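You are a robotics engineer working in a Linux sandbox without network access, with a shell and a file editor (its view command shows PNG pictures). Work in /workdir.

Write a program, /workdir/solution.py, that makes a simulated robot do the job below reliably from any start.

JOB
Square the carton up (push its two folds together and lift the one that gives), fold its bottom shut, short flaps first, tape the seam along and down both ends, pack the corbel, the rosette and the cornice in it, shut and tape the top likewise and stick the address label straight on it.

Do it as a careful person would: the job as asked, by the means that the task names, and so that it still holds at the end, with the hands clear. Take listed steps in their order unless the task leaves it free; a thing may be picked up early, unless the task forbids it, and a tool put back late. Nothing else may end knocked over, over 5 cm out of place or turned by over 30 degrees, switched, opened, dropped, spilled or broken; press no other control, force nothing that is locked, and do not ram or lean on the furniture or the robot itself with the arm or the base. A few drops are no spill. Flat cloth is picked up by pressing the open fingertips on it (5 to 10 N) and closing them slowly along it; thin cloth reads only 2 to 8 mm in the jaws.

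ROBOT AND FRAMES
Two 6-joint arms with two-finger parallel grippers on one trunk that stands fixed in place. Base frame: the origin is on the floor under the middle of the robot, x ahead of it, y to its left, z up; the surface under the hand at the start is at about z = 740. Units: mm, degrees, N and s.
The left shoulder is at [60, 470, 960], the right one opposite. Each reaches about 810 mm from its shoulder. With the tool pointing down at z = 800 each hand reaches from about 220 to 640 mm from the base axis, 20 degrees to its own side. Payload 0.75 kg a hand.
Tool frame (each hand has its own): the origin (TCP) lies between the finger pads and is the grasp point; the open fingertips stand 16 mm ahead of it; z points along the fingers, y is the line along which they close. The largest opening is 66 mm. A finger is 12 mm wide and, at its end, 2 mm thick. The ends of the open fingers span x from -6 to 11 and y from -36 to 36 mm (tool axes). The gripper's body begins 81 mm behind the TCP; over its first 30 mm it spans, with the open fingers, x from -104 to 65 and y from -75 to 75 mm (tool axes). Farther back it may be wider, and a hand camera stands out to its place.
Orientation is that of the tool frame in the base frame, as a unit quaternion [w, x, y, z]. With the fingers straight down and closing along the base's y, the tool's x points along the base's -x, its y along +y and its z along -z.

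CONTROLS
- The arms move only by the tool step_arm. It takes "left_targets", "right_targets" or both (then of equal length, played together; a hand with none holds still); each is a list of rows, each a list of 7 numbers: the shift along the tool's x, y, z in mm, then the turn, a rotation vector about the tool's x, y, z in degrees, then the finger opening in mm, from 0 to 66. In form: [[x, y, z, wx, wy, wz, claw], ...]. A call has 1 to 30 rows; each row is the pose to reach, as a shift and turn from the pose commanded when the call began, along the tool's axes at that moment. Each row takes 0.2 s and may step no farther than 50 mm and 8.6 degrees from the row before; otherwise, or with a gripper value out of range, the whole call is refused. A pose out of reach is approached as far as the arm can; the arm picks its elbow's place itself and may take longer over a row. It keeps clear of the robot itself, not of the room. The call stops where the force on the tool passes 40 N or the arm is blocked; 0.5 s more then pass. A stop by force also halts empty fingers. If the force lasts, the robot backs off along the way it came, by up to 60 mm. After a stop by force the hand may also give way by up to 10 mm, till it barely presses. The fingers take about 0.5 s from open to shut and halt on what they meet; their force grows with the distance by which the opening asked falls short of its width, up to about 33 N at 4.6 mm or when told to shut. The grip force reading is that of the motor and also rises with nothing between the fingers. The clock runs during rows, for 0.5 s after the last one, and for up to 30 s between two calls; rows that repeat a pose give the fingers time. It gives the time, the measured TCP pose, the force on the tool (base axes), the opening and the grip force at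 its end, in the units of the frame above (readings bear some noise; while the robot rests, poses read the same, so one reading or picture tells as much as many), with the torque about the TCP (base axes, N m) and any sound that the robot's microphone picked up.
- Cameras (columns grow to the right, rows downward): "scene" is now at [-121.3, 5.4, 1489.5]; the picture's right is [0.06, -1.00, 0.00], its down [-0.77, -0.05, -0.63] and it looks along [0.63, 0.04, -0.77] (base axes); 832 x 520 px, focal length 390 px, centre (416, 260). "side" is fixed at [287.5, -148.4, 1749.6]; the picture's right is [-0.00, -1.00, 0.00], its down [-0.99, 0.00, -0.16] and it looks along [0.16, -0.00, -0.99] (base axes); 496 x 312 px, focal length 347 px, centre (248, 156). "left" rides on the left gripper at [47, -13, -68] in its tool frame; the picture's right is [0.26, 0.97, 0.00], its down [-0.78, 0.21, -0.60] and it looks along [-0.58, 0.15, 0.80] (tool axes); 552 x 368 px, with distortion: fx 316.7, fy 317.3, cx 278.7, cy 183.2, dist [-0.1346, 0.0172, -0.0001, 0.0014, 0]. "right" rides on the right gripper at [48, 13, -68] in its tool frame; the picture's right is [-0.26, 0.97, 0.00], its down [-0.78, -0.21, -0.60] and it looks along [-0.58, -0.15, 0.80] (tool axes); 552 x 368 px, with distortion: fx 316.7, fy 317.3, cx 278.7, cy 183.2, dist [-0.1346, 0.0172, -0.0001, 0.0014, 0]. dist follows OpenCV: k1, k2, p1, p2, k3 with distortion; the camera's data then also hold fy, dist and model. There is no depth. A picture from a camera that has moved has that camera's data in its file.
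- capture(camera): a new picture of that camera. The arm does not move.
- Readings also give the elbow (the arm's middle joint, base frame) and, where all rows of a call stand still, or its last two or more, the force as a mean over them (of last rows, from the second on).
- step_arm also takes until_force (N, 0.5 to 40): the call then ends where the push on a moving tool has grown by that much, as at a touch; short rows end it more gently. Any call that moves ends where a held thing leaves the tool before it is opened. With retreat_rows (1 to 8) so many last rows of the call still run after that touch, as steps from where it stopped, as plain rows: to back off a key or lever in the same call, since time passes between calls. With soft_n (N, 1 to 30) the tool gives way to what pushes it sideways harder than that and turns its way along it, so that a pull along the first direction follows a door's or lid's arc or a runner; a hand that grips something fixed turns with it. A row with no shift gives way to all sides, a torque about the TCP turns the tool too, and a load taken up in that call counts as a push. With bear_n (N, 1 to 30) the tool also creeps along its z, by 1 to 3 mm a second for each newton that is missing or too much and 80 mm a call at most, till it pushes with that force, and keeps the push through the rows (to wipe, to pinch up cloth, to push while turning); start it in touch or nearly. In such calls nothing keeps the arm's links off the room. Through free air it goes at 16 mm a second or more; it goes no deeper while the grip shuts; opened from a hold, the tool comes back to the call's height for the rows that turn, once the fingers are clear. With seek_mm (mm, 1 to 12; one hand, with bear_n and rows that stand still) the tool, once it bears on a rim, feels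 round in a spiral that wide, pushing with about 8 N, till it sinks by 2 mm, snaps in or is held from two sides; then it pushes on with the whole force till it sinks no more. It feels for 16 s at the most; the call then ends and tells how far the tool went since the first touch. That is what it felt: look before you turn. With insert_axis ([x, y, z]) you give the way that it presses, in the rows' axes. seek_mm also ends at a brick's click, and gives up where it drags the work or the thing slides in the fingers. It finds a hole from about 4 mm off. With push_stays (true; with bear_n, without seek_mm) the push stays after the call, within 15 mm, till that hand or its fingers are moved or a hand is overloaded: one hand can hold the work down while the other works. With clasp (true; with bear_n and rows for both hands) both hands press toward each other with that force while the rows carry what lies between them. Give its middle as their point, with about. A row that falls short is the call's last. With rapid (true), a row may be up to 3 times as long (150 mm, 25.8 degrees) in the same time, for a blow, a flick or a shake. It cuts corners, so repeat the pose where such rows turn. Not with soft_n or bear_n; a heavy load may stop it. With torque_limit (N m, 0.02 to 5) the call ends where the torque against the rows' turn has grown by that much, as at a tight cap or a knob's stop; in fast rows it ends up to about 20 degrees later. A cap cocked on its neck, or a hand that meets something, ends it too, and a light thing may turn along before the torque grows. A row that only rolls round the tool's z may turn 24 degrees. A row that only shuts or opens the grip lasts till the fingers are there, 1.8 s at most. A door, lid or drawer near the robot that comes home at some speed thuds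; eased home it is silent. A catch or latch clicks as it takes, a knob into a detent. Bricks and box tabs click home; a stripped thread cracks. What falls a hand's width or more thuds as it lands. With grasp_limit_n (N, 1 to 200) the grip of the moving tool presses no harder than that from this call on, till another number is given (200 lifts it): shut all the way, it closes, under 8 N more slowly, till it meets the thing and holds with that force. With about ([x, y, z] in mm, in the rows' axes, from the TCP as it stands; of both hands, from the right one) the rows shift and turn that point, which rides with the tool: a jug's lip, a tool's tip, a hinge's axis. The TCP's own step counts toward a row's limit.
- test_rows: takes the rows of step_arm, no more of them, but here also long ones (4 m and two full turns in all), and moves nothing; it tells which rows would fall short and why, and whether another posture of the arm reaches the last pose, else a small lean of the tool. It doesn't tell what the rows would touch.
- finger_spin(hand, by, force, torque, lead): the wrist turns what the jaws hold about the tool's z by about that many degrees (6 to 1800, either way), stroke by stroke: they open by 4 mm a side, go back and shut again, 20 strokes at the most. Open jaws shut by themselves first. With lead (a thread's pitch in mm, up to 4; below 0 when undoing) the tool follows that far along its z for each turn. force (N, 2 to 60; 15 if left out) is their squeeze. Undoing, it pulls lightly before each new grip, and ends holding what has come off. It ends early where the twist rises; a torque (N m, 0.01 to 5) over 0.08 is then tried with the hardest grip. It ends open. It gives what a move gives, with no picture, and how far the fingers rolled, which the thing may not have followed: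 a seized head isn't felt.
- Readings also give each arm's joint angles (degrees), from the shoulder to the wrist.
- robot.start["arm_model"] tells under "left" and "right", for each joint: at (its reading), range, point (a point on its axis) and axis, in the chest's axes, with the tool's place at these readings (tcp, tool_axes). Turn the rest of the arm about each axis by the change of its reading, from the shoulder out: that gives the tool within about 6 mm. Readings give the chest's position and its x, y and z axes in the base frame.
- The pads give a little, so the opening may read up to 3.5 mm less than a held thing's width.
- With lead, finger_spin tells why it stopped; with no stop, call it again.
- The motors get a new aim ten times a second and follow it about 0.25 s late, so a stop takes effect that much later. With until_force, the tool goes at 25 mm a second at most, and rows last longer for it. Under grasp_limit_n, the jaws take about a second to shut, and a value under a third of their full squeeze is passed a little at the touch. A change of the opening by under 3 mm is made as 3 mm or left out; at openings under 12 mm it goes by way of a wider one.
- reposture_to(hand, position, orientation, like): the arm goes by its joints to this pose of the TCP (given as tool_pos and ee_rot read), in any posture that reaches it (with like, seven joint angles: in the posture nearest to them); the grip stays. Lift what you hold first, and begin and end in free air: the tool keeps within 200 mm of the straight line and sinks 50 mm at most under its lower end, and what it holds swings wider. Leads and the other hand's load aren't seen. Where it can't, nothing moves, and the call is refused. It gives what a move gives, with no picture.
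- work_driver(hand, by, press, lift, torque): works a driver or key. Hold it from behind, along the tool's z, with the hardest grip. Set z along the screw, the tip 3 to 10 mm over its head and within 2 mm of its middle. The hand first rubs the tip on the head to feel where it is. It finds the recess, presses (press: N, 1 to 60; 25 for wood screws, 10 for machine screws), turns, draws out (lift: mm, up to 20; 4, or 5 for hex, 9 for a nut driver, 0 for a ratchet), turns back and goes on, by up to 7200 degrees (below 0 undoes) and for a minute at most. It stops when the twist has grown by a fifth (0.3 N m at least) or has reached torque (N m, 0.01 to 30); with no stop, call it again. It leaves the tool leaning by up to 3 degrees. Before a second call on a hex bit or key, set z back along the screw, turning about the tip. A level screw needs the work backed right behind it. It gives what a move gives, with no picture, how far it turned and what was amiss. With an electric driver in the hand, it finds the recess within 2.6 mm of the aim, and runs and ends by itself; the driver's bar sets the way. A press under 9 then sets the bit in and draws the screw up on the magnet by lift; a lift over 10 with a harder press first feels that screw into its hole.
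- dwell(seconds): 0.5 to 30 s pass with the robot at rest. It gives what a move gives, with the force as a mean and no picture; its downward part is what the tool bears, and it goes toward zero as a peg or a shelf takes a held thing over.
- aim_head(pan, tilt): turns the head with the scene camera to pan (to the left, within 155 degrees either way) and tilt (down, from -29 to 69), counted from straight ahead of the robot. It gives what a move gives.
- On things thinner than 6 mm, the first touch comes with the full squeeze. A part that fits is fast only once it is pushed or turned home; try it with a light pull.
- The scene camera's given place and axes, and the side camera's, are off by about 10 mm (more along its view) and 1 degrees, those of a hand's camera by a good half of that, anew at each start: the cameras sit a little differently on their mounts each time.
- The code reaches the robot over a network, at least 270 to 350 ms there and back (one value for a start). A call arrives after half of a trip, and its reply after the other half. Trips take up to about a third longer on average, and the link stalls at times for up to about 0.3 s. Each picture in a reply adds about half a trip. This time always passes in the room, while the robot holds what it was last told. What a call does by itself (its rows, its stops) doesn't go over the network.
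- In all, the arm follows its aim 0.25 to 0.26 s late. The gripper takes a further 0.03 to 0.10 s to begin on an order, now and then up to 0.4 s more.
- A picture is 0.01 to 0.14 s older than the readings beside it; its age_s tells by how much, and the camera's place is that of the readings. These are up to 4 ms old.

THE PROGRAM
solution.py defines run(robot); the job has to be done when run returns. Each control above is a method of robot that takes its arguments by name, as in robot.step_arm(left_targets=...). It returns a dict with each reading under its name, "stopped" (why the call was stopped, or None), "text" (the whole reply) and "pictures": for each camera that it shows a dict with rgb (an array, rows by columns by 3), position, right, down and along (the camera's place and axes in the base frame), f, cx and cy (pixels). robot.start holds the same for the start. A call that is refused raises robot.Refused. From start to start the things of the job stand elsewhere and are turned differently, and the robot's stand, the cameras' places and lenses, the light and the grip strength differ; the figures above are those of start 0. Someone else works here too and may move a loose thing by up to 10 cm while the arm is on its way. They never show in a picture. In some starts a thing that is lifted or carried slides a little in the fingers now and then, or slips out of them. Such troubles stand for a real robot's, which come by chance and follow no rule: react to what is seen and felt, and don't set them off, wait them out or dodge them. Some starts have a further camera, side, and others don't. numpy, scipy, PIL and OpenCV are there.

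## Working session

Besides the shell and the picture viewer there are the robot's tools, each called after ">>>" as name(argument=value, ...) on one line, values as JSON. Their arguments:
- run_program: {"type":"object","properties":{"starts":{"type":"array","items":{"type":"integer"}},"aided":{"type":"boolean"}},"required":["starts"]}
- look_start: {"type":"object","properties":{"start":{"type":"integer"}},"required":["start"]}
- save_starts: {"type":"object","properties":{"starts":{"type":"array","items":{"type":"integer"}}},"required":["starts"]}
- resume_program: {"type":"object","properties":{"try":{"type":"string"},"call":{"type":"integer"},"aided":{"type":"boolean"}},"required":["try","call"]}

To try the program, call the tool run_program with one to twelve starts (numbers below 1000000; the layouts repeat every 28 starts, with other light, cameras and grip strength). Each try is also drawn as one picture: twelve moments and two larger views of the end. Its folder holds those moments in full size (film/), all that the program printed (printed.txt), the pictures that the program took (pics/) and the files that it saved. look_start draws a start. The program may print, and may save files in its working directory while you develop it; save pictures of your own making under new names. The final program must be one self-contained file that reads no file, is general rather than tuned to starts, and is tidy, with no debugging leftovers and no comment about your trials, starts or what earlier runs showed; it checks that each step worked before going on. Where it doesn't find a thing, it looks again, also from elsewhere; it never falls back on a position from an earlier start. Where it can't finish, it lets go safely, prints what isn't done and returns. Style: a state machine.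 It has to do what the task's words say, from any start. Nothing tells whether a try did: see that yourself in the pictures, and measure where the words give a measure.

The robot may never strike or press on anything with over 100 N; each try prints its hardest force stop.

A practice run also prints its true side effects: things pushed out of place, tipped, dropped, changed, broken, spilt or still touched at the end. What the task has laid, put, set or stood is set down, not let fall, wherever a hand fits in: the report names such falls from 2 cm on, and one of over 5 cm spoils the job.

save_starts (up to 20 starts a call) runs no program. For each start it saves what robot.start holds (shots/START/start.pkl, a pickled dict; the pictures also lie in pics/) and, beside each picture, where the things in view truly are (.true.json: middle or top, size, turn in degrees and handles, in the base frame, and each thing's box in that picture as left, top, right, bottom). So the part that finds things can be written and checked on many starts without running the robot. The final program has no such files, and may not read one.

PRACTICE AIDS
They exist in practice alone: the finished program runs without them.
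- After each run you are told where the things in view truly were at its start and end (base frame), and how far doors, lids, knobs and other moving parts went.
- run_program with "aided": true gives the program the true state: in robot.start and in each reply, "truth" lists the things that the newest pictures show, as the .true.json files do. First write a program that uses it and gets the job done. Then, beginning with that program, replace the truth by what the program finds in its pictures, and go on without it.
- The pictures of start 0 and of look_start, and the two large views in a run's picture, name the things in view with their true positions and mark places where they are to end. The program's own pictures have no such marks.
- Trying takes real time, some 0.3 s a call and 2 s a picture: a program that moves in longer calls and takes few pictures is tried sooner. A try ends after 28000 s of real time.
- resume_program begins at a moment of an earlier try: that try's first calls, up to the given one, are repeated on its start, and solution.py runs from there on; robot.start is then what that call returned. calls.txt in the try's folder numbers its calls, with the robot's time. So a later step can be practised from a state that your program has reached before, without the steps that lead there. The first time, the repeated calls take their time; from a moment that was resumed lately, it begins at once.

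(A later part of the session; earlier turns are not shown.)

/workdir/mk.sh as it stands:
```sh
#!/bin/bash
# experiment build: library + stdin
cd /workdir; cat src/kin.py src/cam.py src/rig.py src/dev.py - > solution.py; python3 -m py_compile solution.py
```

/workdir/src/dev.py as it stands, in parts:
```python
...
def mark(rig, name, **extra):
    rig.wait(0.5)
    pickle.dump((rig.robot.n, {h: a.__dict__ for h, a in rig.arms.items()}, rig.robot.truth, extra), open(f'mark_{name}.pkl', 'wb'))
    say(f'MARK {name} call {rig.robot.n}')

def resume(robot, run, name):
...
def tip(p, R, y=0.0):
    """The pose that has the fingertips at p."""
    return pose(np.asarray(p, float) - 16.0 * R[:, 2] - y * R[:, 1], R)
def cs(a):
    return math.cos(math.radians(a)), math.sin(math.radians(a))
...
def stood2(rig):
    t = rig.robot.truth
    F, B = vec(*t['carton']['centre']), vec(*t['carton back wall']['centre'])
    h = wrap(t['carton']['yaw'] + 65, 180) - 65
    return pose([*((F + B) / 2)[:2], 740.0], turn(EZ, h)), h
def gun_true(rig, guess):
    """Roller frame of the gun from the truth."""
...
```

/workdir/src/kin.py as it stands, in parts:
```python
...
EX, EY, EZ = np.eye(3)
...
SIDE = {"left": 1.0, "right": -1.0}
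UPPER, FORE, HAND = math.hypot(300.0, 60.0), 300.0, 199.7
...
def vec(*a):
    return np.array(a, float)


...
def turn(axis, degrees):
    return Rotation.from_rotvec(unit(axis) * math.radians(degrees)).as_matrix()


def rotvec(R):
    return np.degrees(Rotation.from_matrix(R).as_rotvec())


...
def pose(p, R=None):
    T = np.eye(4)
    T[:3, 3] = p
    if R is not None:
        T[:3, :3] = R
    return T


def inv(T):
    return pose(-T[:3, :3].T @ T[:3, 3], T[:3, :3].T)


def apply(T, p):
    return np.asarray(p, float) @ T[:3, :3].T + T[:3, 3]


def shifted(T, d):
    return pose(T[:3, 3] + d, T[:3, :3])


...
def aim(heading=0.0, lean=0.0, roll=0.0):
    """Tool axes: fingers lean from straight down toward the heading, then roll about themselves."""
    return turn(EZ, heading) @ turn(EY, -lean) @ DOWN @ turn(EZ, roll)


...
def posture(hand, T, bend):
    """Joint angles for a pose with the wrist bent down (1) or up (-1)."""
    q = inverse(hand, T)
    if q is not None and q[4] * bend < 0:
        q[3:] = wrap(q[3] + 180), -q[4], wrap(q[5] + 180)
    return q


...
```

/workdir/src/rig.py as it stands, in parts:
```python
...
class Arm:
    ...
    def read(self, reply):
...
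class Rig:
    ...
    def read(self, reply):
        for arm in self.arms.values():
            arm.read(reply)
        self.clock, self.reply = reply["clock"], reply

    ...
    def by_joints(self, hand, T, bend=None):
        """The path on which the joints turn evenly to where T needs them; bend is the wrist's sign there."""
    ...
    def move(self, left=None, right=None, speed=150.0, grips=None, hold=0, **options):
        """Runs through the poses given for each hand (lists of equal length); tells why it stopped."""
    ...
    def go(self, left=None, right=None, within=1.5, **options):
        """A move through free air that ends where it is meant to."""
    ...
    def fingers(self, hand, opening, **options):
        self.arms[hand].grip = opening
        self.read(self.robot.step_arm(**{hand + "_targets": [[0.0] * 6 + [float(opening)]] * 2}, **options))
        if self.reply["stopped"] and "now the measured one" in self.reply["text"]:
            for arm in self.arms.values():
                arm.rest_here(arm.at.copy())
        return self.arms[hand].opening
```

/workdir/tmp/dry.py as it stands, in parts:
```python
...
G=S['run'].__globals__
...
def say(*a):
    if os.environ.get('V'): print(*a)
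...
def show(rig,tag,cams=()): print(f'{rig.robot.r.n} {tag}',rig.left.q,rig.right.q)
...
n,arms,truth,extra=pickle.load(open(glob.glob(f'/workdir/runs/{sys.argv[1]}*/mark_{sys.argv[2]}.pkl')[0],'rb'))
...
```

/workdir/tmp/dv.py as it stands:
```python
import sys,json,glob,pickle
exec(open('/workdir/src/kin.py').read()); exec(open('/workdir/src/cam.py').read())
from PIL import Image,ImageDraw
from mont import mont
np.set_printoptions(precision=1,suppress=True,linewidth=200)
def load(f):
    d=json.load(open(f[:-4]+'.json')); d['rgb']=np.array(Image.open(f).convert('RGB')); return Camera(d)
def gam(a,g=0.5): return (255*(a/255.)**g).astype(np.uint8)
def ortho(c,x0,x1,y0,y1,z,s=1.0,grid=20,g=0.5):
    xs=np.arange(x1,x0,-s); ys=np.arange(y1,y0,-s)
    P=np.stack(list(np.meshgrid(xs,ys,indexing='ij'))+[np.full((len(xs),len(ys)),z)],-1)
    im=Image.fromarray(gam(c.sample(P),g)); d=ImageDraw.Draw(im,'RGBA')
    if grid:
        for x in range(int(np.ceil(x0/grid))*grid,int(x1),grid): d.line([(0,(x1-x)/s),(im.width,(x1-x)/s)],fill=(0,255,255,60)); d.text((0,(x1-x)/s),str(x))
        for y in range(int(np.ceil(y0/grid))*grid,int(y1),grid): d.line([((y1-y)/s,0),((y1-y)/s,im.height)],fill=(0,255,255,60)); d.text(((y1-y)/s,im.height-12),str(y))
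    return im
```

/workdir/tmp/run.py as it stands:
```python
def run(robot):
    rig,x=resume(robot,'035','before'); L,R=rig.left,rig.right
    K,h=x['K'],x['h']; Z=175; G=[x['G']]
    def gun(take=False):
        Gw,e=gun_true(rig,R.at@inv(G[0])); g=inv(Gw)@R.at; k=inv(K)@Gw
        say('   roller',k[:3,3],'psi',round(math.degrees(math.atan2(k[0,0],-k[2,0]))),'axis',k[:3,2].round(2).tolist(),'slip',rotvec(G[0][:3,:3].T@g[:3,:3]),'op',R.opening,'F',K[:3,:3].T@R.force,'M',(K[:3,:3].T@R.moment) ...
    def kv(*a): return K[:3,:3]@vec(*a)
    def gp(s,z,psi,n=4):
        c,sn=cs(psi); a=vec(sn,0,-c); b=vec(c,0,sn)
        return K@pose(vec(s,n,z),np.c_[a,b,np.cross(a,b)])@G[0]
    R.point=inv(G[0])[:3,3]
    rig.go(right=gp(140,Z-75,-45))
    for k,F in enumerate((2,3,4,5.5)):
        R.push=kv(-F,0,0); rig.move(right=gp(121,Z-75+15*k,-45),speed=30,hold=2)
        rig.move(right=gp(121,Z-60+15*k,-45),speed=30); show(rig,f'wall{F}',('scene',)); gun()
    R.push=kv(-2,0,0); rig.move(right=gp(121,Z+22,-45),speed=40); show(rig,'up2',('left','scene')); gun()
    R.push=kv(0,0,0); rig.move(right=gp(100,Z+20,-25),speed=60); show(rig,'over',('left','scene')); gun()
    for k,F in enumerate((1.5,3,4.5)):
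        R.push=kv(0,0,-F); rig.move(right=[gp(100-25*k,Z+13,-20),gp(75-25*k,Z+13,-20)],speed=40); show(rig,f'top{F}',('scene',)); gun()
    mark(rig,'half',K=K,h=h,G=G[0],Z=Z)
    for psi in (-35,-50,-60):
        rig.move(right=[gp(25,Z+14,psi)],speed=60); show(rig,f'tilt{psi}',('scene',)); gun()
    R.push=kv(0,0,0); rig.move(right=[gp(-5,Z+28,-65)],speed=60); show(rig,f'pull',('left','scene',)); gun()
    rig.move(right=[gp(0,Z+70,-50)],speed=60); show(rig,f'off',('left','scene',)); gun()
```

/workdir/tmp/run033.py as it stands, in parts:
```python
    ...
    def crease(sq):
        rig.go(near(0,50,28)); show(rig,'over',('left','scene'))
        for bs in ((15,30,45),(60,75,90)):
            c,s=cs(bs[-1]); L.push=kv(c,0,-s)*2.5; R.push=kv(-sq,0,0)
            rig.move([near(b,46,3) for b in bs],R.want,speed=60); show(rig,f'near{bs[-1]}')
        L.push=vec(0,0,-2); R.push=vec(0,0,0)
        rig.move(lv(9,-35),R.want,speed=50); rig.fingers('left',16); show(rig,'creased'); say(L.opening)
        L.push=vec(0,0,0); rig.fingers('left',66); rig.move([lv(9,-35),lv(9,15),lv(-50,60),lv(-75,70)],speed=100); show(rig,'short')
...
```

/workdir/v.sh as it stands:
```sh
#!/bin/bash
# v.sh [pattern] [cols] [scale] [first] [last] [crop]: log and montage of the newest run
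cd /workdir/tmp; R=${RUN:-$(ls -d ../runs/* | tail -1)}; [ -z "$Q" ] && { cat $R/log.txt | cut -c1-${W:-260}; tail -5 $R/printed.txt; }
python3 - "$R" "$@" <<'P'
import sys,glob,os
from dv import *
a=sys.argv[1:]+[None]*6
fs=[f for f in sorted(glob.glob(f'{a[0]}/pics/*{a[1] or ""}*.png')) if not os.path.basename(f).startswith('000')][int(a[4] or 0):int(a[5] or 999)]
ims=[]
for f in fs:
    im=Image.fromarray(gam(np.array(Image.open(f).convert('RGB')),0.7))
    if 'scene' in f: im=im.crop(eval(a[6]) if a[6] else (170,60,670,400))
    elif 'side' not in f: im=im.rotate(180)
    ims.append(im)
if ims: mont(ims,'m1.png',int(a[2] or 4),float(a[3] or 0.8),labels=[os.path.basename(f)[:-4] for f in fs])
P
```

View /workdir/tmp/m1.png

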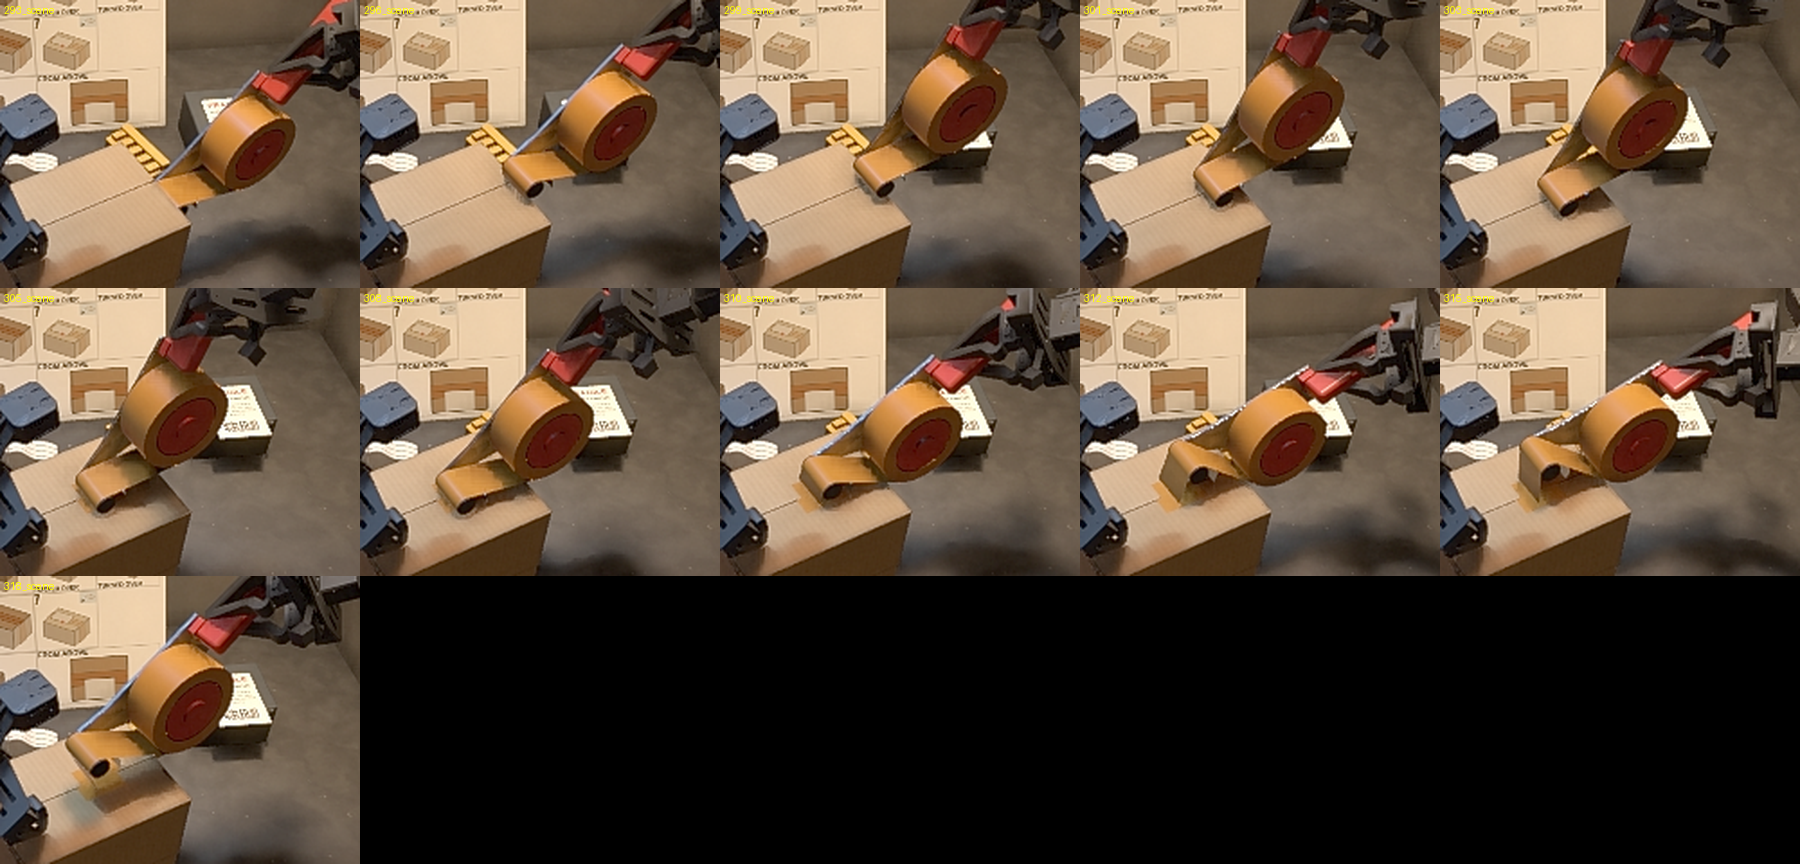

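```bash
cd /workdir
python3 - <<'E'
s=open('tmp/run.py').read()
i=s.index("    rig.go(right=gp(140,Z-75,-45))")
s=s[:i]+'''    rig.go(right=gp(140,Z-40,-32))
    R.push=kv(-5,0,0); rig.move(right=gp(121,Z-40,-32),speed=30,hold=2); show(rig,'touch',('scene',)); gun()
    for z in (-10,5,15,25):
        rig.move(right=gp(121,Z+z,-32),speed=30); show(rig,f'wall{z}',('scene',)); gun()
    R.push=kv(0,0,0); rig.move(right=gp(95,Z+20,-28),speed=60)
    R.push=kv(0,0,-6); rig.move(right=gp(95,Z+13,-25),speed=60,hold=1); show(rig,'land',('left','scene')); gun()
    rig.move(right=gp(30,Z+13,-10),speed=50); show(rig,'top',('left','scene')); gun()
    mark(rig,'half',K=K,h=h,G=G[0],Z=Z)
    R.push=kv(0,0,0); rig.move(right=gp(25,Z+40,-10),speed=50); show(rig,'lift',('scene',)); gun()
    rig.move(right=gp(-10,Z+35,-10),speed=50); show(rig,'lift',('scene',)); gun()
    R.push=kv(0,0,-6); rig.move(right=gp(-10,Z+13,-10),speed=60,hold=1);rig.move(right=gp(-20,Z+13,-10),speed=60); show(rig,'land',('left','scene')); gun()
    R.push=kv(0,0,0); rig.move(right=gp(-10,Z+60,-10),speed=50); show(rig,'lift',('scene',)); gun()
    rig.move(right=gp(20,Z+130,-10),speed=50); show(rig,'lift',('scene',)); gun()
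    rig.move(right=gp(100,Z+150,-20),speed=50); show(rig,'lift',('left','scene',)); gun()
'''
open('tmp/run.py','w').write(s)
E
./mk.sh < tmp/run.py && python3 tmp/dry.py 035 before | grep -v '^[0-9]' | cut -c1-200 | head -24
```

```text
time 30
```

>>> resume_program(try="runs/035_start15", call=231, aided=true)

```text
start 15: the program ran to its end; ended at 407 s after 34 calls; force stops 0; side effects: sample carton back bottom is still touched; sample carton front bottom is still touched; carton taper is still touched; picture: runs/038_start15/film.png
truly, at the start (base frame, mm): corbel middle [631.0, -51.0, 765.0], turned -94.0 degrees; carton inside top [398.0, -140.0, 818.0], turned -90.0 degrees; rosette middle [560.0, 111.0, 751.0], turned -10.0 degrees; cornice middle [644.0, -221.0, 757.0], turned -154.0 degrees; address label middle [635.0, -365.0, 815.0], turned -90.0 degrees; mould stock middle [485.0, 760.0, 811.0], turned -90.0 degrees; mould slipper middle [405.0, 560.0, 800.0], turned -90.0 degrees; zinc cornice profile middle [485.0, 820.0, 794.0], turned -90.0 degrees; carton back bottom flap middle [354.0, -290.0, 751.0], turned to 0.0 degrees (shut 90.0, open 0.0); carton back wall middle [440.0, -290.0, 751.0], turned to 178.0 degrees (shut 90.0, open 0.0); packing piece middle [420.0, 880.0, 805.0], turned -90.0 degrees; carton back top flap middle [526.0, -290.0, 751.0], turned to 0.0 degrees (shut 90.0, open 0.0); red tape gun middle [449.0, -521.0, 769.0], turned 2.0 degrees; carton front bottom flap middle [354.0, -140.0, 742.0], turned to 0.0 degrees (shut 90.0, open 0.0); red pillar middle [455.0, 360.0, 784.0], turned -90.0 degrees; carton left bottom flap middle [358.0, -110.0, 748.0], turned to 0.0 degrees (shut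 90.0, open 0.0)
truly, at the end (base frame, mm): carton middle [461.0, -64.0, 864.0], turned 113.0 degrees; corbel middle [631.0, -51.0, 765.0], turned -94.0 degrees; carton inside top [390.0, -94.0, 906.0], turned 113.0 degrees; rosette middle [560.0, 111.0, 751.0], turned -10.0 degrees; cornice middle [644.0, -221.0, 757.0], turned -154.0 degrees; address label middle [635.0, -365.0, 815.0], turned -90.0 degrees; carton right bottom flap middle [360.0, -28.0, 904.0], turned to 96.0 degrees (shut 90.0, open 0.0); carton right wall middle [347.0, 8.0, 864.0], turned to 87.4 degrees (shut 90.0, open 0.0); carton back bottom flap middle [352.0, -102.0, 912.0], turned to 90.5 degrees (shut 90.0, open 0.0); red tape gun middle [452.0, -270.0, 1179.0], turned 111.0 degrees; carton front bottom flap middle [425.0, -79.0, 912.0], turned to 90.4 degrees (shut 90.0, open 0.0); carton back wall middle [316.0, -117.0, 864.0], turned to 92.6 degrees (shut 90.0, open 0.0); carton left bottom flap middle [417.0, -153.0, 907.0], turned to 91.8 degrees (shut 90.0, open 0.0); carton right top flap middle [347.0, 8.0, 781.0], turned to -0.0 degrees (shut 90.0, open 0.0); carton back top flap middle [316.0, -117.0, 778.0], turned to -0.6 degrees (shut 90.0, open 0.0); brass wing nut middle [370.0, 228.0, 750.0], turned -90.0 degrees
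truly, parts that move: carton back bottom flap turns from 90 (shut) to 0 (open) degrees: 0 at the start, 0 to 90.5 on the way, 90.5 at the end; carton back wall turns from 90 (shut) to 0 (open) degrees: 178 at the start, 92.6 to 178 on the way, 92.6 at the end; carton back top flap turns from 90 (shut) to 0 (open) degrees: 0 at the start, -0.6 to 0 on the way, -0.6 at the end; carton front bottom flap turns from 90 (shut) to 0 (open) degrees: 0 at the start, 0 to 90.4 on the way, 90.4 at the end; carton left bottom flap turns from 90 (shut) to 0 (open) degrees: 0 at the start, 0 to 91.8 on the way, 91.8 at the end; carton right bottom flap turns from 90 (shut) to 0 (open) degrees: 96.1 at the start, 96 to 96.1 on the way, 96 at the end; carton right wall turns from 90 (shut) to 0 (open) degrees: 87.4 at the start, 87.4 to 87.4 on the way, 87.4 at the end; carton right top flap turns from 90 (shut) to 0 (open) degrees: -0 at the start, -0 to -0 on the way, -0 at the end
```

```bash
cd /workdir && W=200 ./v.sh "scene" 5 1.7 3 40 "(390,80,600,280)" | sed 's/ c\[.*|/ |/; s/ axis.*slip/ slip/; s/| l e.* r e/r e/'
```

```text
    233 heard: rip
#234 touch: r e[-2  0  2] F[13 -6 -2]
   roller [123.2  -9.6 125.4] psi -29 slip [-2.   0.3  2.1] op 22.1 F [10.5  9.8 -2.3] M [-0.18, -0.92, 0.33]
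    235 heard: rip
#236 wall-10: r e[-3  1  0] F[  5  -5 -12]
   roller [122.9 -10.4 152.4] psi -29 slip [-2.7  0.5  2.4] op 22.4 F [  6.1   2.5 -11.5] M [0.28, -0.91, -0.21]
    237 heard: rip
#238 wall5: r e[-2  2 -1] F[  6  -4 -10]
   roller [123.6  -8.5 167.4] psi -29 slip [-2.6  0.5  2.7] op 22.4 F [  6.    3.6 -10.3] M [0.25, -0.82, -0.21]
    239 heard: rip
#240 wall15: r e[-9 17  2] F[ 2  2 -8]
   roller [ 91.1 -11.  191.9] psi -34 slip [-0.4  0.7  0.8] op 21.8 F [-0.8  2.6 -7.6] M [0.19, -0.28, -0.25]
#242 wall25: r e[-9 19  1] F[  2   1 -10]
   roller [ 89.8 -11.2 202.4] psi -35 slip [-0.4  0.8  0.7] op 21.6 F [ -0.4   2.3 -10.1] M [0.24, -0.11, -0.26]
    244 heard: rip
#246 land: r e[-1 -6 -4] F[ 4 -2  3]
   roller [ 87.   -6.9 186. ] psi -28 slip [ 1.3  1.1 -2.8] op 22.1 F [2.8 2.8 2.6] M [-0.25, 0.91, 0.21]
    247 heard: rip, rip
#249 top: r e[-1 -3 -4] F[-3 -5  0]
   roller [ 16.3  -2.9 186.4] psi -14 slip [ 0.5  1.1 -4.5] op 22.1 F [ 3.1 -4.9 -0.5] M [0.34, 0.7, 0.01]
MARK half call 250
#252 lift: r e[-1 -1  4] F[-6 -6 -9]
   roller [ 17.3  12.3 219.2] psi -12 slip [ -6.6   3.  -10.2] op 21.6 F [ 3.4 -7.9 -8.9] M [0.23, 0.1, 0.06]
#254 lift: r e[-4  0  3] F[ -6  -7 -10]
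   roller [-19.3  10.5 213.2] psi -12 slip [ -6.6   3.1 -10.4] op 21.6 F [ 4.1 -7.9 -9.5] M [0.22, 0.14, 0.08]
    255 heard: rip
#258 land: r e[ 1 -6 -2] F[-3 -6  0]
   roller [-27.4  -4.2 187. ] psi -14 slip [-0.7  0.3 -5.1] op 21.8 F [ 4.2 -4.9 -0.3] M [0.32, 0.62, 0.05]
#260 lift: r e[-2  0  2] F[ 0  1 -9]
   roller [-19.  -19.5 236.2] psi -12 slip [ 7.8 -1.2  5.9] op 21.6 F [-0.8 -0.2 -8.7] M [0.31, 0.09, 0.05]
    261 heard: snap
#262 lift: r e[-3 -1  4] F[ -7  -6 -13]
   roller [ 12.  -20.7 307.2] psi -12 slip [ 7.4 -1.7  6. ] op 21.6 F [  2.6  -8.6 -12.8] M [0.29, 0.05, -0.02]
#265 lift: r e[-2 -4  4] F[ 2  1 -3]
   roller [ 94.2 -11.7 326.6] psi -22 slip [ 2.4 -0.3  0. ] op 21.6 F [-0.5  2.4 -3.2] M [0.19, -0.11, -0.11]
```

View /workdir/tmp/m1.png

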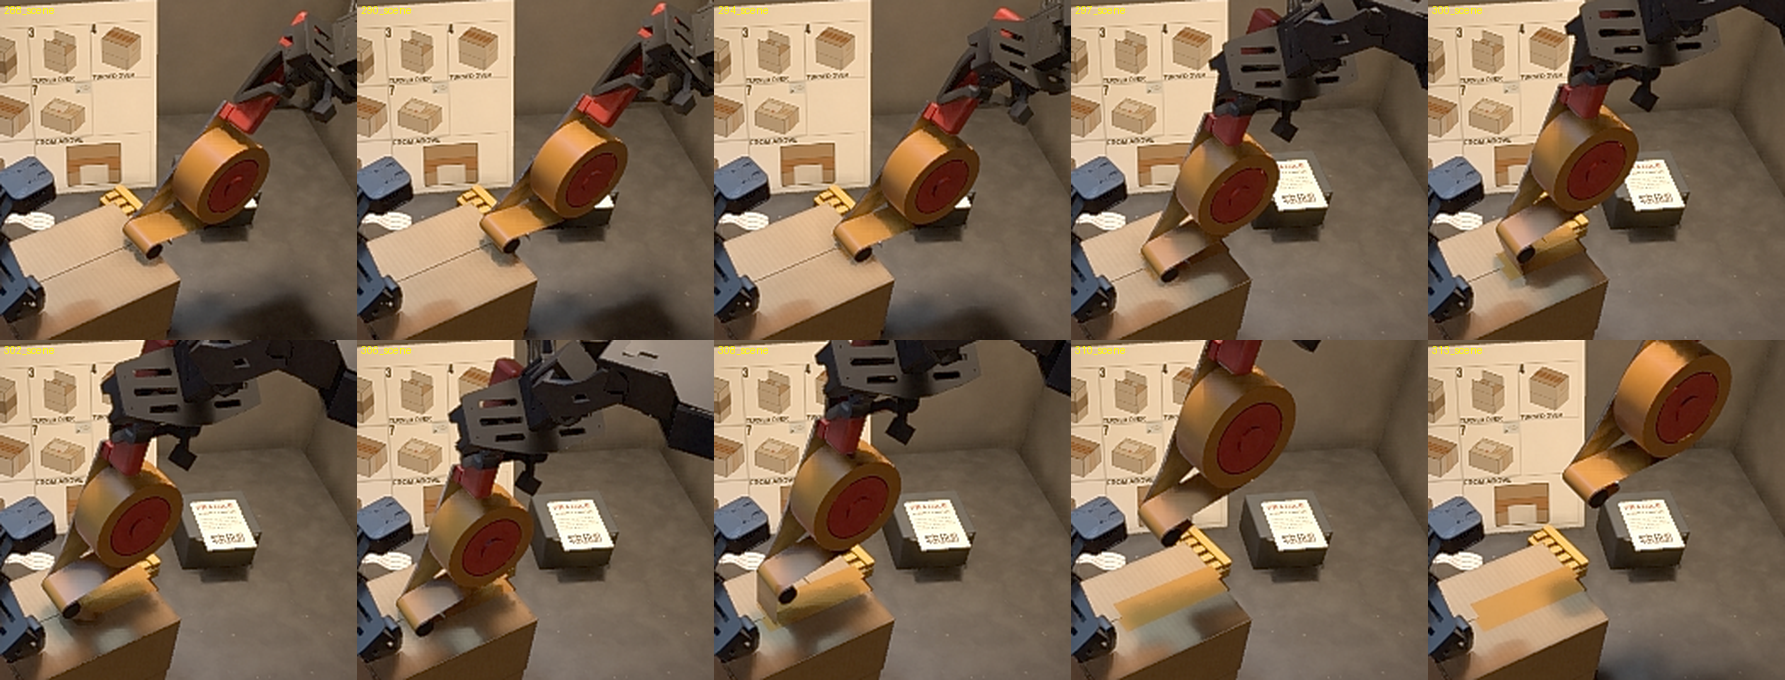

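```bash
cd /workdir
cat > tmp/run.py <<'E'
def run(robot):
    rig,x=resume(robot,'033','short'); L,R=rig.left,rig.right
    h=-48; K=pose(vec(385,-100,740),turn(EZ,h)); Z=172; dry=hasattr(robot,'told')
    def kp(s,n,z,hd,lean,roll,y=0): return tip(apply(K,vec(s,n,Z+z)),aim(h+hd,lean,roll),y)
    def kv(*a): return K[:3,:3]@vec(*a)
    def arc(b,r,off):
        c,s=cs(b); return r*s-off*c, r*c+off*s
    def hold(a,up): c,s=cs(a); return kp(76.5*c,76.5*s,-10+up,a,0,-90)
    def ll(n,z,s=-60): return kp(s,n,z,0,32,0)
    rig.go(rig.by_joints('left',ll(115,90,-170)),grips={'left':0})
    rig.go(right=[shifted(R.want,vec(0,0,12)),hold(-90,12)],speed=60); rig.move(right=hold(-90,-1),speed=30); show(rig,'placed')
    if not dry: K,h=stood2(rig); say(K[:3,3],h)
    def first(b,r,off):
        d,z=arc(b,r,off); return ll(75-d,z)
    rig.go(first(0,55,35))
    for bs in ((0,15,30),(45,60),(75,90)):
        c,s=cs(bs[1]); L.push=kv(0,-c,-s)*4
        rig.move([first(b,48,3+5*cs(b)[0]) for b in bs],speed=60)
    L.push=vec(0,0,-10); rig.move(L.want,hold=2); show(rig,'press')
    R.push=vec(0,0,0); rig.fingers('right',50)
    def rv(n,z,s=60): return kp(s,n,z,-90,0,-90)
    def second(b,r,off):
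        d,z=arc(b,r,off); return rv(-75+d+25,z)
    rig.move(right=[rv(-76,50,40),second(0,52,12)],speed=80)
    for bs in ((15,30),(45,60),(75,90)):
        c,s=cs(bs[1]); R.push=kv(0,c,-s)*2.8
        rig.move(right=[second(b,50,3) for b in bs],speed=60)
    R.push=vec(0,0,-8); rig.move(right=R.want,hold=2)
    L.push=vec(0,0,0); rig.move(ll(15,18),speed=60); rig.go(ll(0,15),grips={'left':56}); L.push=vec(0,0,-10); rig.move(ll(0,3),speed=30,hold=1)
    R.push=vec(0,0,0)
    rig.go(right=shifted(R.want,kv(30,0,60))); rig.go(right=rig.by_joints('right',tip([400,-400,1000],aim(10,0))))
    show(rig,'shut')
    if not dry: K,h=stood2(rig); say(K[:3,3],h)
    mark(rig,'shut',K=K,h=h)
    t=rig.robot.truth['red tape gun']; Gw=pose(t['centre'],turn(EZ,t['yaw']))@pose(vec(140.5,-49.5,0))
    T=Gw@pose(vec(-192,32,-5),aim(0,0,0))
    G=[pose(vec(-192,32,-5),aim(0,28,0))]
    def gun(take=False):
        if dry: return
        Gw,e=gun_true(rig,R.at@inv(G[0])); g=inv(Gw)@R.at; k=inv(K)@Gw
        say('   roller',k[:3,3],'psi',round(math.degrees(math.atan2(k[0,0],-k[2,0]))),'axis',k[:3,2].round(2).tolist(),'G',g[:3,3],'slip',rotvec(G[0][:3,:3].T@g[:3,:3]),'op',R.opening,'M',(K[:3,:3].T@R.moment).round(2).tolist())
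        if take: G[0]=g
    rig.go(right=rig.by_joints('right',shifted(T,vec(0,0,110))),grips={'right':56}); show(rig,'above',('right',))
    rig.go(right=T,speed=80); rig.fingers('right',0); R.load=3.0
    rig.go(right=shifted(T,vec(0,0,200)),speed=80); show(rig,'high',('right','scene',)); gun(True)
    Z=175
    def gp(s,z,psi,n=0):
        c,sn=cs(psi); a=vec(sn,0,-c); b=vec(c,0,sn)
        return K@pose(vec(s,n,z),np.c_[a,b,np.cross(a,b)])@G[0]
    rig.go(right=rig.by_joints('right',gp(150,Z+30,-30),1)); show(rig,'ready',('right','left','scene')); gun(True)
    mark(rig,'ready',K=K,h=h,G=G[0],T=T)
    R.point=inv(G[0])[:3,3]
    rig.go(right=gp(140,Z-35,-32))
    R.push=kv(-5,0,0); rig.move(right=gp(121,Z-35,-32),speed=30,hold=2); show(rig,'touch',('scene',)); gun()
    rig.move(right=gp(121,Z+22,-32),speed=40)
    R.push=kv(0,0,0); rig.move(right=gp(103,Z+20,-28),speed=60)
    R.push=kv(0,0,-6); rig.move(right=gp(103,Z+13,-25),speed=60,hold=1); show(rig,'land',('scene',)); gun()
    rig.move(right=gp(15,Z+13,-15),speed=50); show(rig,'top',('left','scene')); gun()
    L.push=vec(0,0,0); rig.move(ll(0,25),speed=60); show(rig,'free',('left','scene'))
    def side(z): return kp(-55,52,z,-50,55,0)
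    rig.go([ll(50,25),side(18)],grips={'left':0}); L.push=vec(0,0,-12); rig.move(side(0),speed=30,hold=1); show(rig,'side',('left','scene'))
    mark(rig,'side',K=K,h=h,G=G[0],T=T)
    rig.move(right=gp(-90,Z+13,40),speed=50); show(rig,'top',('left','scene')); gun()
    rig.move(right=gp(-135,Z+13,50),speed=40); show(rig,'off',('scene',)); gun()
    R.push=kv(0,0,0); rig.move(right=gp(-130,Z-10,52),speed=60)
    R.push=kv(5,0,0); rig.move(right=gp(-121,Z-10,52),speed=60,hold=1); show(rig,'wall',('scene',)); gun()
    rig.move(right=gp(-121,Z-60,52),speed=40); show(rig,'down',('scene',)); gun()
    R.push=kv(0,0,0); rig.move(right=gp(-135,Z-60,45),speed=60); rig.move(right=gp(-150,Z+10,20),speed=60); show(rig,'up',('scene',)); gun()
    rig.move(right=gp(-140,Z+80,0),speed=60); show(rig,'cut',('scene',)); gun()
    mark(rig,'taped',K=K,h=h,G=G[0],T=T)
E
./mk.sh < tmp/run.py && python3 tmp/dry.py 033 short | cut -c1-200
```

```text
3 placed [ 52.    1.3 102.9  -3.   43.9   5.6] [49.9 15.9 96.8 -0.  67.4 97.9]
8 press [ 61.6  28.6  80.3 -11.1  40.6  20.1] [49.9 15.9 96.8 -0.  67.4 97.9]
19 shut [ 64.7  30.   78.  -13.1  42.1  24.1] [ 11.6  -1.8 100.6  -0.   81.2   1.6]
21 above [ 64.7  30.   78.  -13.1  42.1  24.1] [-11.7   8.1 117.6  -0.   54.3 -13.7]
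24 high [ 64.7  30.   78.  -13.1  42.1  24.1] [-11.7   0.2 108.5  -0.   71.3 -13.7]
26 ready [ 64.7  30.   78.  -13.1  42.1  24.1] [  2.4  11.7  90.8  69.3  52.7 125.5]
29 touch [ 64.7  30.   78.  -13.1  42.1  24.1] [  4.7  13.8 102.2  81.   47.9 110.7]
32 land [ 64.7  30.   78.  -13.1  42.1  24.1] [ 10.4   4.6 101.   69.4  42.3 122. ]
33 top [ 64.7  30.   78.  -13.1  42.1  24.1] [ 30.9  -5.3 108.6  49.2  22.4 140.9]
34 free [ 64.7  28.5  75.4 -12.2  45.9  22.8] [ 30.9  -5.3 108.6  49.2  22.4 140.9]
36 side [ 42.3  32.4  86.2  67.   47.3 -98.3] [ 30.9  -5.3 108.6  49.2  22.4 140.9]
TROUBLE the right hand cannot reach [ 420. -131. 1104.] [63] {'left': array([ 42.3,  32.3,  86.1,  67.2,  47.3, -98.3]), 'right': array([ 40. ,  -6.5, 109.6,  19.7,  15.6, 166.6])}
time 80
```

```bash
cd /workdir/tmp && cat > g2.py <<'E'
from geo import *
import json,glob
def truth(n):
    T={}
    for f in glob.glob(f'../shots/{n}/pics/*.true.json'):
        d=json.load(open(f))
        for t in (d if isinstance(d,list) else d.get('things',d)): T[t['name']]=t
    return T
if __name__=='__main__':
  for n in range(28):
    t=truth(n).get('red tape gun')
    if not t: print(n,'none'); continue
    Gw=pose(t['centre'],turn(EZ,t['yaw']))@pose(vec(140.5,-49.5,0)); T=Gw@pose(vec(-192,32,-5),aim(180,0,0))
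    print(n,t['centre'],t['yaw'],posture('right',T,1))
E
python3 g2.py; cd ..; sed -i 's/T=Gw@pose(vec(-192,32,-5),aim(0,0,0))/T=Gw@pose(vec(-192,32,-5),aim(180,0,0))/; s/G=\[pose(vec(-192,32,-5),aim(0,28,0))\]/G=[pose(vec(-197,33,-11),turn(EY,-48)@aim(180,0,0))]/' tmp/run.py; ./mk.sh < tmp/run.py && python3 tmp/dry.py 033 short | cut -c1-200
```

```text
0 [448.0, -571.0, 769.0] 2.0 [-20.  25. 119.   0.  36. 158.]
1 none
2 [385.0, -496.0, 769.0] -2.0 [ -9.  16. 137.   0.  27. 173.]
3 [406.0, -546.0, 769.0] 2.0 [-18.  20. 130.   0.  31. 160.]
4 none
5 [376.0, -496.0, 769.0] 5.0 [-10.  16. 138.   0.  26. 165.]
6 none
7 none
8 none
9 none
10 [398.0, -521.0, 769.0] 2.0 [-14.  18. 133.   0.  29. 164.]
11 none
12 [398.0, -521.0, 769.0] 2.0 [-14.  18. 133.   0.  29. 164.]
13 none
14 [474.0, -489.0, 769.0] 7.0 [ -7.  26. 117.   0.  37. 166.]
15 [449.0, -521.0, 769.0] 2.0 [-12.  24. 122.   0.  35. 166.]
16 [384.0, -504.0, 769.0] 9.0 [-12.  17. 136.   0.  27. 159.]
17 [404.0, -468.0, 769.0] 8.0 [ -4.  18. 133.   0.  29. 168.]
18 none
19 [373.0, -480.0, 769.0] 9.0 [ -8.  15. 139.   0.  26. 163.]
20 none
21 [395.0, -491.0, 769.0] -11.0 [  -6.   17.  136.   -0.   27. -175.]
22 none
23 none
24 none
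25 [398.0, -521.0, 769.0] 2.0 [-14.  18. 133.   0.  29. 164.]
26 [448.0, -521.0, 769.0] 2.0 [-12.  24. 122.   0.  34. 166.]
27 [432.0, -497.0, 769.0] 13.0 [-10.  22. 125.   0.  33. 157.]
3 placed [ 52.    1.3 102.9  -3.   43.9   5.6] [49.9 15.9 96.8 -0.  67.4 97.9]
8 press [ 61.6  28.6  80.3 -11.1  40.6  20.1] [49.9 15.9 96.8 -0.  67.4 97.9]
19 shut [ 64.7  30.   78.  -13.1  42.1  24.1] [ 11.6  -1.8 100.6  -0.   81.2   1.6]
22 above [ 64.7  30.   78.  -13.1  42.1  24.1] [-11.7   8.1 117.6  -0.   54.3 166.3]
25 high [ 64.7  30.   78.  -13.1  42.1  24.1] [-11.7   0.2 108.5  -0.   71.3 166.3]
27 ready [ 64.7  30.   78.  -13.1  42.1  24.1] [  3.3  22.5  65.   47.2  74.9 -32.5]
30 touch [ 64.7  30.   78.  -13.1  42.1  24.1] [  5.1  21.2  80.9  52.3  64.9 -42.1]
33 land [ 64.7  30.   78.  -13.1  42.1  24.1] [ 10.9  13.5  78.5  42.9  64.3 -32.5]
34 top [ 64.7  30.   78.  -13.1  42.1  24.1] [ 29.9   2.9  87.8  24.7  51.5 -15.3]
35 free [ 64.7  28.5  75.4 -12.2  45.9  22.8] [ 29.9   2.9  87.8  24.7  51.5 -15.3]
37 side [ 42.3  32.4  86.2  67.   47.3 -98.3] [ 29.9   2.9  87.8  24.7  51.5 -15.3]
40 top [ 42.3  32.4  86.2  67.   47.3 -98.3] [ 85.2  30.5  54.6 -54.1  83.7  28.1]
TROUBLE the right hand cannot reach [ 216.  104. 1080.] [64] {'left': array([ 42.3,  32.3,  86.1,  67.2,  47.3, -98.3]), 'right': array([ 91.4,  52.7,  20.9, -61.7,  97.4,  15.4])}
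time 92
```

```bash
cd /workdir/tmp && cat > g3.py <<'E'
from geo import *
G=pose(vec(-197,33,-11),turn(EY,-48)@aim(180,0,0))
def d(hand,T): return np.linalg.norm(T[:3,3]-T[:3,2]*HAND-vec(60,470*SIDE[hand],960))
for h in (-30,-38,-45):
  for cx,cy in ((360,-100),(360,-140),(385,-120),(385,-160)):
    K=pose(vec(cx,cy,740),turn(EZ,h));Z=175
    def gp(s,z,psi,n=0):
        c,sn=cs(psi); a=vec(sn,0,-c); b=vec(c,0,sn)
        return K@pose(vec(s,n,z),np.c_[a,b,np.cross(a,b)])@G
    def kp(s,n,z,hd,lean,roll,y=0): return tip(apply(K,vec(s,n,Z+z)),aim(h+hd,lean,roll),y)
    print(h,cx,cy,'R far',[round(d('right',gp(*a))) for a in ((145,Z+25,-30),(140,Z-35,-32))],'near',[round(d('right',gp(*a))) for a in ((-135,Z+13,42),(-121,Z-10,48),(-121,Z-60,48))],'Rhold+n',round(d('right',kp(0,76,0,0,0,0))),'L crease',round(d('left',kp(-96,15,-35,0,15,90))),round(d('left',kp(-139,15,60,0,15,90))),'span',round(d('left',kp(-60,0,15,0,32,0))),'corner x',round(apply(K,vec(-108,-78,0))[0]))
E
python3 g3.py
```

```text
-30 360 -100 R far [606, 584] near [503, 490, 472] Rhold+n 577 L crease 528 530 span 528 corner x 227
-30 360 -140 R far [601, 579] near [469, 454, 434] Rhold+n 548 L crease 565 565 span 565 corner x 227
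-30 385 -120 R far [626, 604] near [484, 469, 450] Rhold+n 578 L crease 555 554 span 554 corner x 252
-30 385 -160 R far [623, 601] near [450, 433, 413] Rhold+n 550 L crease 591 589 span 590 corner x 252
-38 360 -100 R far [566, 541] near [545, 535, 518] Rhold+n 578 L crease 518 516 span 514 corner x 227
-38 360 -140 R far [563, 538] near [510, 498, 480] Rhold+n 549 L crease 554 550 span 550 corner x 227
-38 385 -120 R far [586, 562] near [526, 514, 497] Rhold+n 579 L crease 545 541 span 540 corner x 252
-38 385 -160 R far [585, 561] near [491, 478, 459] Rhold+n 552 L crease 581 575 span 576 corner x 252
-45 360 -100 R far [529, 502] near [581, 572, 557] Rhold+n 578 L crease 512 507 span 504 corner x 228
-45 360 -140 R far [528, 501] near [545, 535, 519] Rhold+n 549 L crease 548 541 span 540 corner x 228
-45 385 -120 R far [550, 525] near [562, 553, 536] Rhold+n 579 L crease 540 533 span 531 corner x 253
-45 385 -160 R far [550, 525] near [526, 516, 498] Rhold+n 552 L crease 575 567 span 566 corner x 253
```

```bash
cd /workdir; sed -i 's/h=-48; K=pose(vec(385,-100,740)/h=-41; K=pose(vec(378,-125,740)/; s/gp(-135,Z+13,50)/gp(-135,Z+13,44)/; s/gp(-90,Z+13,40)/gp(-90,Z+13,35)/; s/,52),speed/,49),speed/g' tmp/run.py; ./mk.sh < tmp/run.py && python3 tmp/dry.py 033 short | cut -c1-200
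```

```text
3 placed [ 60.9   3.2 100.5 -14.4  46.7  27. ] [ 47.   11.8 102.8  -0.   65.4  88. ]
8 press [ 66.1  33.2  72.4 -18.1  46.5  34.3] [ 47.   11.8 102.8  -0.   65.4  88. ]
19 shut [ 68.8  35.8  67.9 -19.1  49.2  36.9] [ 11.6  -1.8 100.6  -0.   81.2   1.6]
22 above [ 68.8  35.8  67.9 -19.1  49.2  36.9] [-11.7   8.1 117.6  -0.   54.3 166.3]
25 high [ 68.8  35.8  67.9 -19.1  49.2  36.9] [-11.7   0.2 108.5  -0.   71.3 166.3]
27 ready [ 68.8  35.8  67.9 -19.1  49.2  36.9] [  2.5  31.   51.   48.1  84.2 -33.8]
30 touch [ 68.8  35.8  67.9 -19.1  49.2  36.9] [  4.   27.7  70.5  51.6  73.6 -44.1]
33 land [ 68.8  35.8  67.9 -19.1  49.2  36.9] [  8.8  18.8  70.8  44.7  72.3 -37.7]
34 top [ 68.8  35.8  67.9 -19.1  49.2  36.9] [ 25.6   3.4  87.2  31.7  57.  -27.5]
35 free [ 68.8  34.6  65.  -18.1  52.9  35.2] [ 25.6   3.4  87.2  31.7  57.  -27.5]
37 side [ 47.6  30.7  89.2  70.1  36.8 -94.3] [ 25.6   3.4  87.2  31.7  57.  -27.5]
39 top [ 47.6  30.7  89.2  70.1  36.8 -94.3] [ 84.5  13.   78.8 -50.7  71.7  31.4]
40 off [ 47.6  30.7  89.2  70.1  36.8 -94.3] [ 93.3  25.6  65.4 -57.4  82.7  31.3]
42 wall [ 47.6  30.7  89.2  70.1  36.8 -94.3] [ 94.   27.7  70.2 -61.5  81.9  34.6]
43 down [ 47.6  30.7  89.2  70.1  36.8 -94.3] [ 94.   29.9  76.2 -62.8  78.   42. ]
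45 up [ 47.6  30.7  89.2  70.1  36.8 -94.3] [ 81.8  10.3  76.6 -38.7  67.3  32.1]
46 cut [ 47.6  30.7  89.2  70.1  36.8 -94.3] [ 64.1   2.   72.  -11.   65.4  16. ]
time 108
```

>>> resume_program(try="runs/033_start15", call=158, aided=true)

```text
start 15: the program ran to its end; ended at 417 s after 95 calls; force stops 0; side effects: sample carton front bottom is still touched; carton taper is still touched; picture: runs/039_start15/film.png
truly, at the start (base frame, mm): corbel middle [631.0, -51.0, 765.0], turned -94.0 degrees; carton inside top [398.0, -140.0, 818.0], turned -90.0 degrees; rosette middle [560.0, 111.0, 751.0], turned -10.0 degrees; cornice middle [644.0, -221.0, 757.0], turned -154.0 degrees; address label middle [635.0, -365.0, 815.0], turned -90.0 degrees; mould stock middle [485.0, 760.0, 811.0], turned -90.0 degrees; mould slipper middle [405.0, 560.0, 800.0], turned -90.0 degrees; zinc cornice profile middle [485.0, 820.0, 794.0], turned -90.0 degrees; carton back bottom flap middle [354.0, -290.0, 751.0], turned to 0.0 degrees (shut 90.0, open 0.0); carton back wall middle [440.0, -290.0, 751.0], turned to 178.0 degrees (shut 90.0, open 0.0); packing piece middle [420.0, 880.0, 805.0], turned -90.0 degrees; carton back top flap middle [526.0, -290.0, 751.0], turned to 0.0 degrees (shut 90.0, open 0.0); red tape gun middle [449.0, -521.0, 769.0], turned 2.0 degrees; carton front bottom flap middle [354.0, -140.0, 742.0], turned to 0.0 degrees (shut 90.0, open 0.0); red pillar middle [455.0, 360.0, 784.0], turned -90.0 degrees; carton left bottom flap middle [358.0, -110.0, 748.0], turned to 0.0 degrees (shut 90.0, open 0.0)
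truly, at the end (base frame, mm): carton middle [433.0, -74.0, 864.0], turned 138.0 degrees; corbel middle [631.0, -51.0, 765.0], turned -94.0 degrees; carton inside top [382.0, -131.0, 906.0], turned 138.0 degrees; rosette middle [560.0, 111.0, 751.0], turned -10.0 degrees; cornice middle [644.0, -221.0, 757.0], turned -154.0 degrees; address label middle [635.0, -365.0, 815.0], turned -90.0 degrees; carton right bottom flap middle [327.0, -85.0, 907.0], turned to 91.2 degrees (shut 90.0, open 0.0); carton front bottom flap middle [408.0, -102.0, 912.0], turned to 90.4 degrees (shut 90.0, open 0.0); red tape gun middle [305.0, -67.0, 1138.0], turned 119.0 degrees; carton right wall middle [300.0, -58.0, 864.0], turned to 87.5 degrees (shut 90.0, open 0.0); carton back bottom flap middle [352.0, -156.0, 912.0], turned to 90.2 degrees (shut 90.0, open 0.0); carton left bottom flap middle [432.0, -174.0, 906.0], turned to 93.7 degrees (shut 90.0, open 0.0); carton back wall middle [326.0, -185.0, 864.0], turned to 92.5 degrees (shut 90.0, open 0.0); carton right top flap middle [300.0, -58.0, 781.0], turned to -0.0 degrees (shut 90.0, open 0.0); carton front top flap middle [433.0, -73.0, 777.0], turned to -1.2 degrees (shut 90.0, open 0.0); carton back top flap middle [327.0, -184.0, 778.0], turned to 2.1 degrees (shut 90.0, open 0.0)
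truly, parts that move: carton back bottom flap turns from 90 (shut) to 0 (open) degrees: 0 at the start, -2.7 to 90.5 on the way, 90.2 at the end; carton back wall turns from 90 (shut) to 0 (open) degrees: 178 at the start, 89 to 178 on the way, 92.5 at the end; carton back top flap turns from 90 (shut) to 0 (open) degrees: 0 at the start, -0.8 to 3.8 on the way, 2.1 at the end; carton front bottom flap turns from 90 (shut) to 0 (open) degrees: 0 at the start, -3.5 to 90.6 on the way, 90.4 at the end; carton left bottom flap turns from 90 (shut) to 0 (open) degrees: 0 at the start, 0 to 162.9 on the way, 93.7 at the end; carton right bottom flap turns from 90 (shut) to 0 (open) degrees: -0 at the start, -0 to 160 on the way, 91.2 at the end; carton right wall turns from 90 (shut) to 0 (open) degrees: 82.3 at the start, 82 to 91 on the way, 87.5 at the end; carton left wall turns from 90 (shut) to 0 (open) degrees: 82.3 at the start, 82 to 91 on the way, 87.6 at the end
```

```bash
cd /workdir && W=230 ./v.sh "" 6 0.75 4 40 "(270,40,670,360)" | sed 's/ t\[.*| l/ | l/; s/ axis.*G \[/ G[/'
```

```text
#164 placed: c[435, -71, 864] y138.0 t90 L=87 B=93 R=87 b[92 97 -1 -1 ] | l e[-2  1  0] F[ 4 -7 -1] r e[0 1 4] F[1 0 6]
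#173 press: c[433, -70, 864] y138.0 t90 L=88 B=92 R=88 b[91 90 90 -1 ] | l e[16  8  0] F[ 4  0 28] r e[ 0 -1  3] F[ 0 -2  8]
#192 shut: c[431, -74, 864] y138.0 t90 L=88 B=92 R=88 b[97 93 91 90 ] | l e[-4  2  0] F[-6  9 29] r e[0 0 0] F[10  2  2]
MARK shut call 193
#198 above: c[431, -74, 864] y138.0 t90 L=88? B=92 R=88 b[97 92 91 90 ] | l e[-4  1  0] F[-5  7 29] r e[0 0 0] F[-6  1 -1]
#206 high: c[431, -75, 864] y138.0 t90 L=88? B=92 R=88 b[97 92 90 90 ] | l e[-4  1  0] F[-5  7 27] r e[ 1 -1  1] F[  3  -2 -10]
#214 ready: c[431, -75, 864] y138.0 t90 L=88? B=92 R=88 b[97 92 90 90 ] | l e[-4  0  0] F[-5  6 28] r e[ 1  0 -2] F[18  2  1]
MARK ready call 215
    218 heard: rip
#219 touch: c[431, -75, 864] y138.0 t90 L=88? B=92 R=88 b[97 92 90 90 ] | l e[-4  0  0] F[-5  6 28] r e[-1 -4 -2] F[20 -4 -4]
    220 heard: rip, rip
#223 land: c[431, -75, 864] y138.0 t90 L=88? B=92 R=88 b[97 92 90 90 ] | l e[-3  0  0] F[-3  5 27] r e[ 2 -8 -7] F[13  0  6]
    224 heard: rip, rip
#226 top: c[431, -76, 864] y138.0 t90 L=88? B=92 R=88 b[97 92 90 90 ] | l e[-3  0  0] F[-3  5 27] r e[ 0 -6 -5] F[9 3 6]
#229 free: c[433, -74, 864] y138.0 t90 L=88 B=92 R=88 b[96 92 90 90 ] | l e[ 0  0 -4] F[ 0 -1 -6] r e[-1 -6 -5] F[9 3 5]
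#236 side: c[433, -74, 864] y138.0 t90 L=88? B=92 R=88 b[94 91 90 90 ] | l e[-2 -1  5] F[-4  6 32] r e[-1 -6 -5] F[6 2 3]
MARK side call 237
    238 heard: rip, rip, rip, rip
#240 top: c[433, -74, 864] y138.0 t90 L=88? B=92 R=88 b[94 91 90 90 ] | l e[-2 -2  5] F[-2  4 32] r e[ -6  -1 -10] F[  0 -10  -2]
#242 off: c[433, -74, 864] y138.0 t90 L=88? B=92 R=88 b[94 91 90 90 ] | l e[-2 -2  5] F[-3  3 32] r e[-11   0 -20] F[  2 -14  -7]
#245 wall: c[433, -74, 864] y138.0 t90 L=88? B=92 R=88 b[94 91 90 90 ] | l e[-2 -2  5] F[-3  3 31] r e[11 -6 -1] F[-2 19 -4]
#247 down: c[433, -74, 864] y138.0 t90 L=88? B=92 R=88 b[94 91 90 90 ] | l e[-2 -2  5] F[-2  3 31] r e[10 -9  1] F[-2  3 -1]
#250 up: c[433, -74, 864] y138.0 t90 L=88? B=92 R=88 b[94 91 90 90 ] | l e[-2 -3  5] F[-2  2 32] r e[-6 -1 -1] F[ 0  4 -8]
#252 cut: c[433, -74, 864] y138.0 t90 L=88? B=92 R=88 b[94 91 90 90 ] | l e[-2 -3  5] F[-1  2 32] r e[-3 -3  0] F[ 1  3 -8]
MARK taped call 253
```

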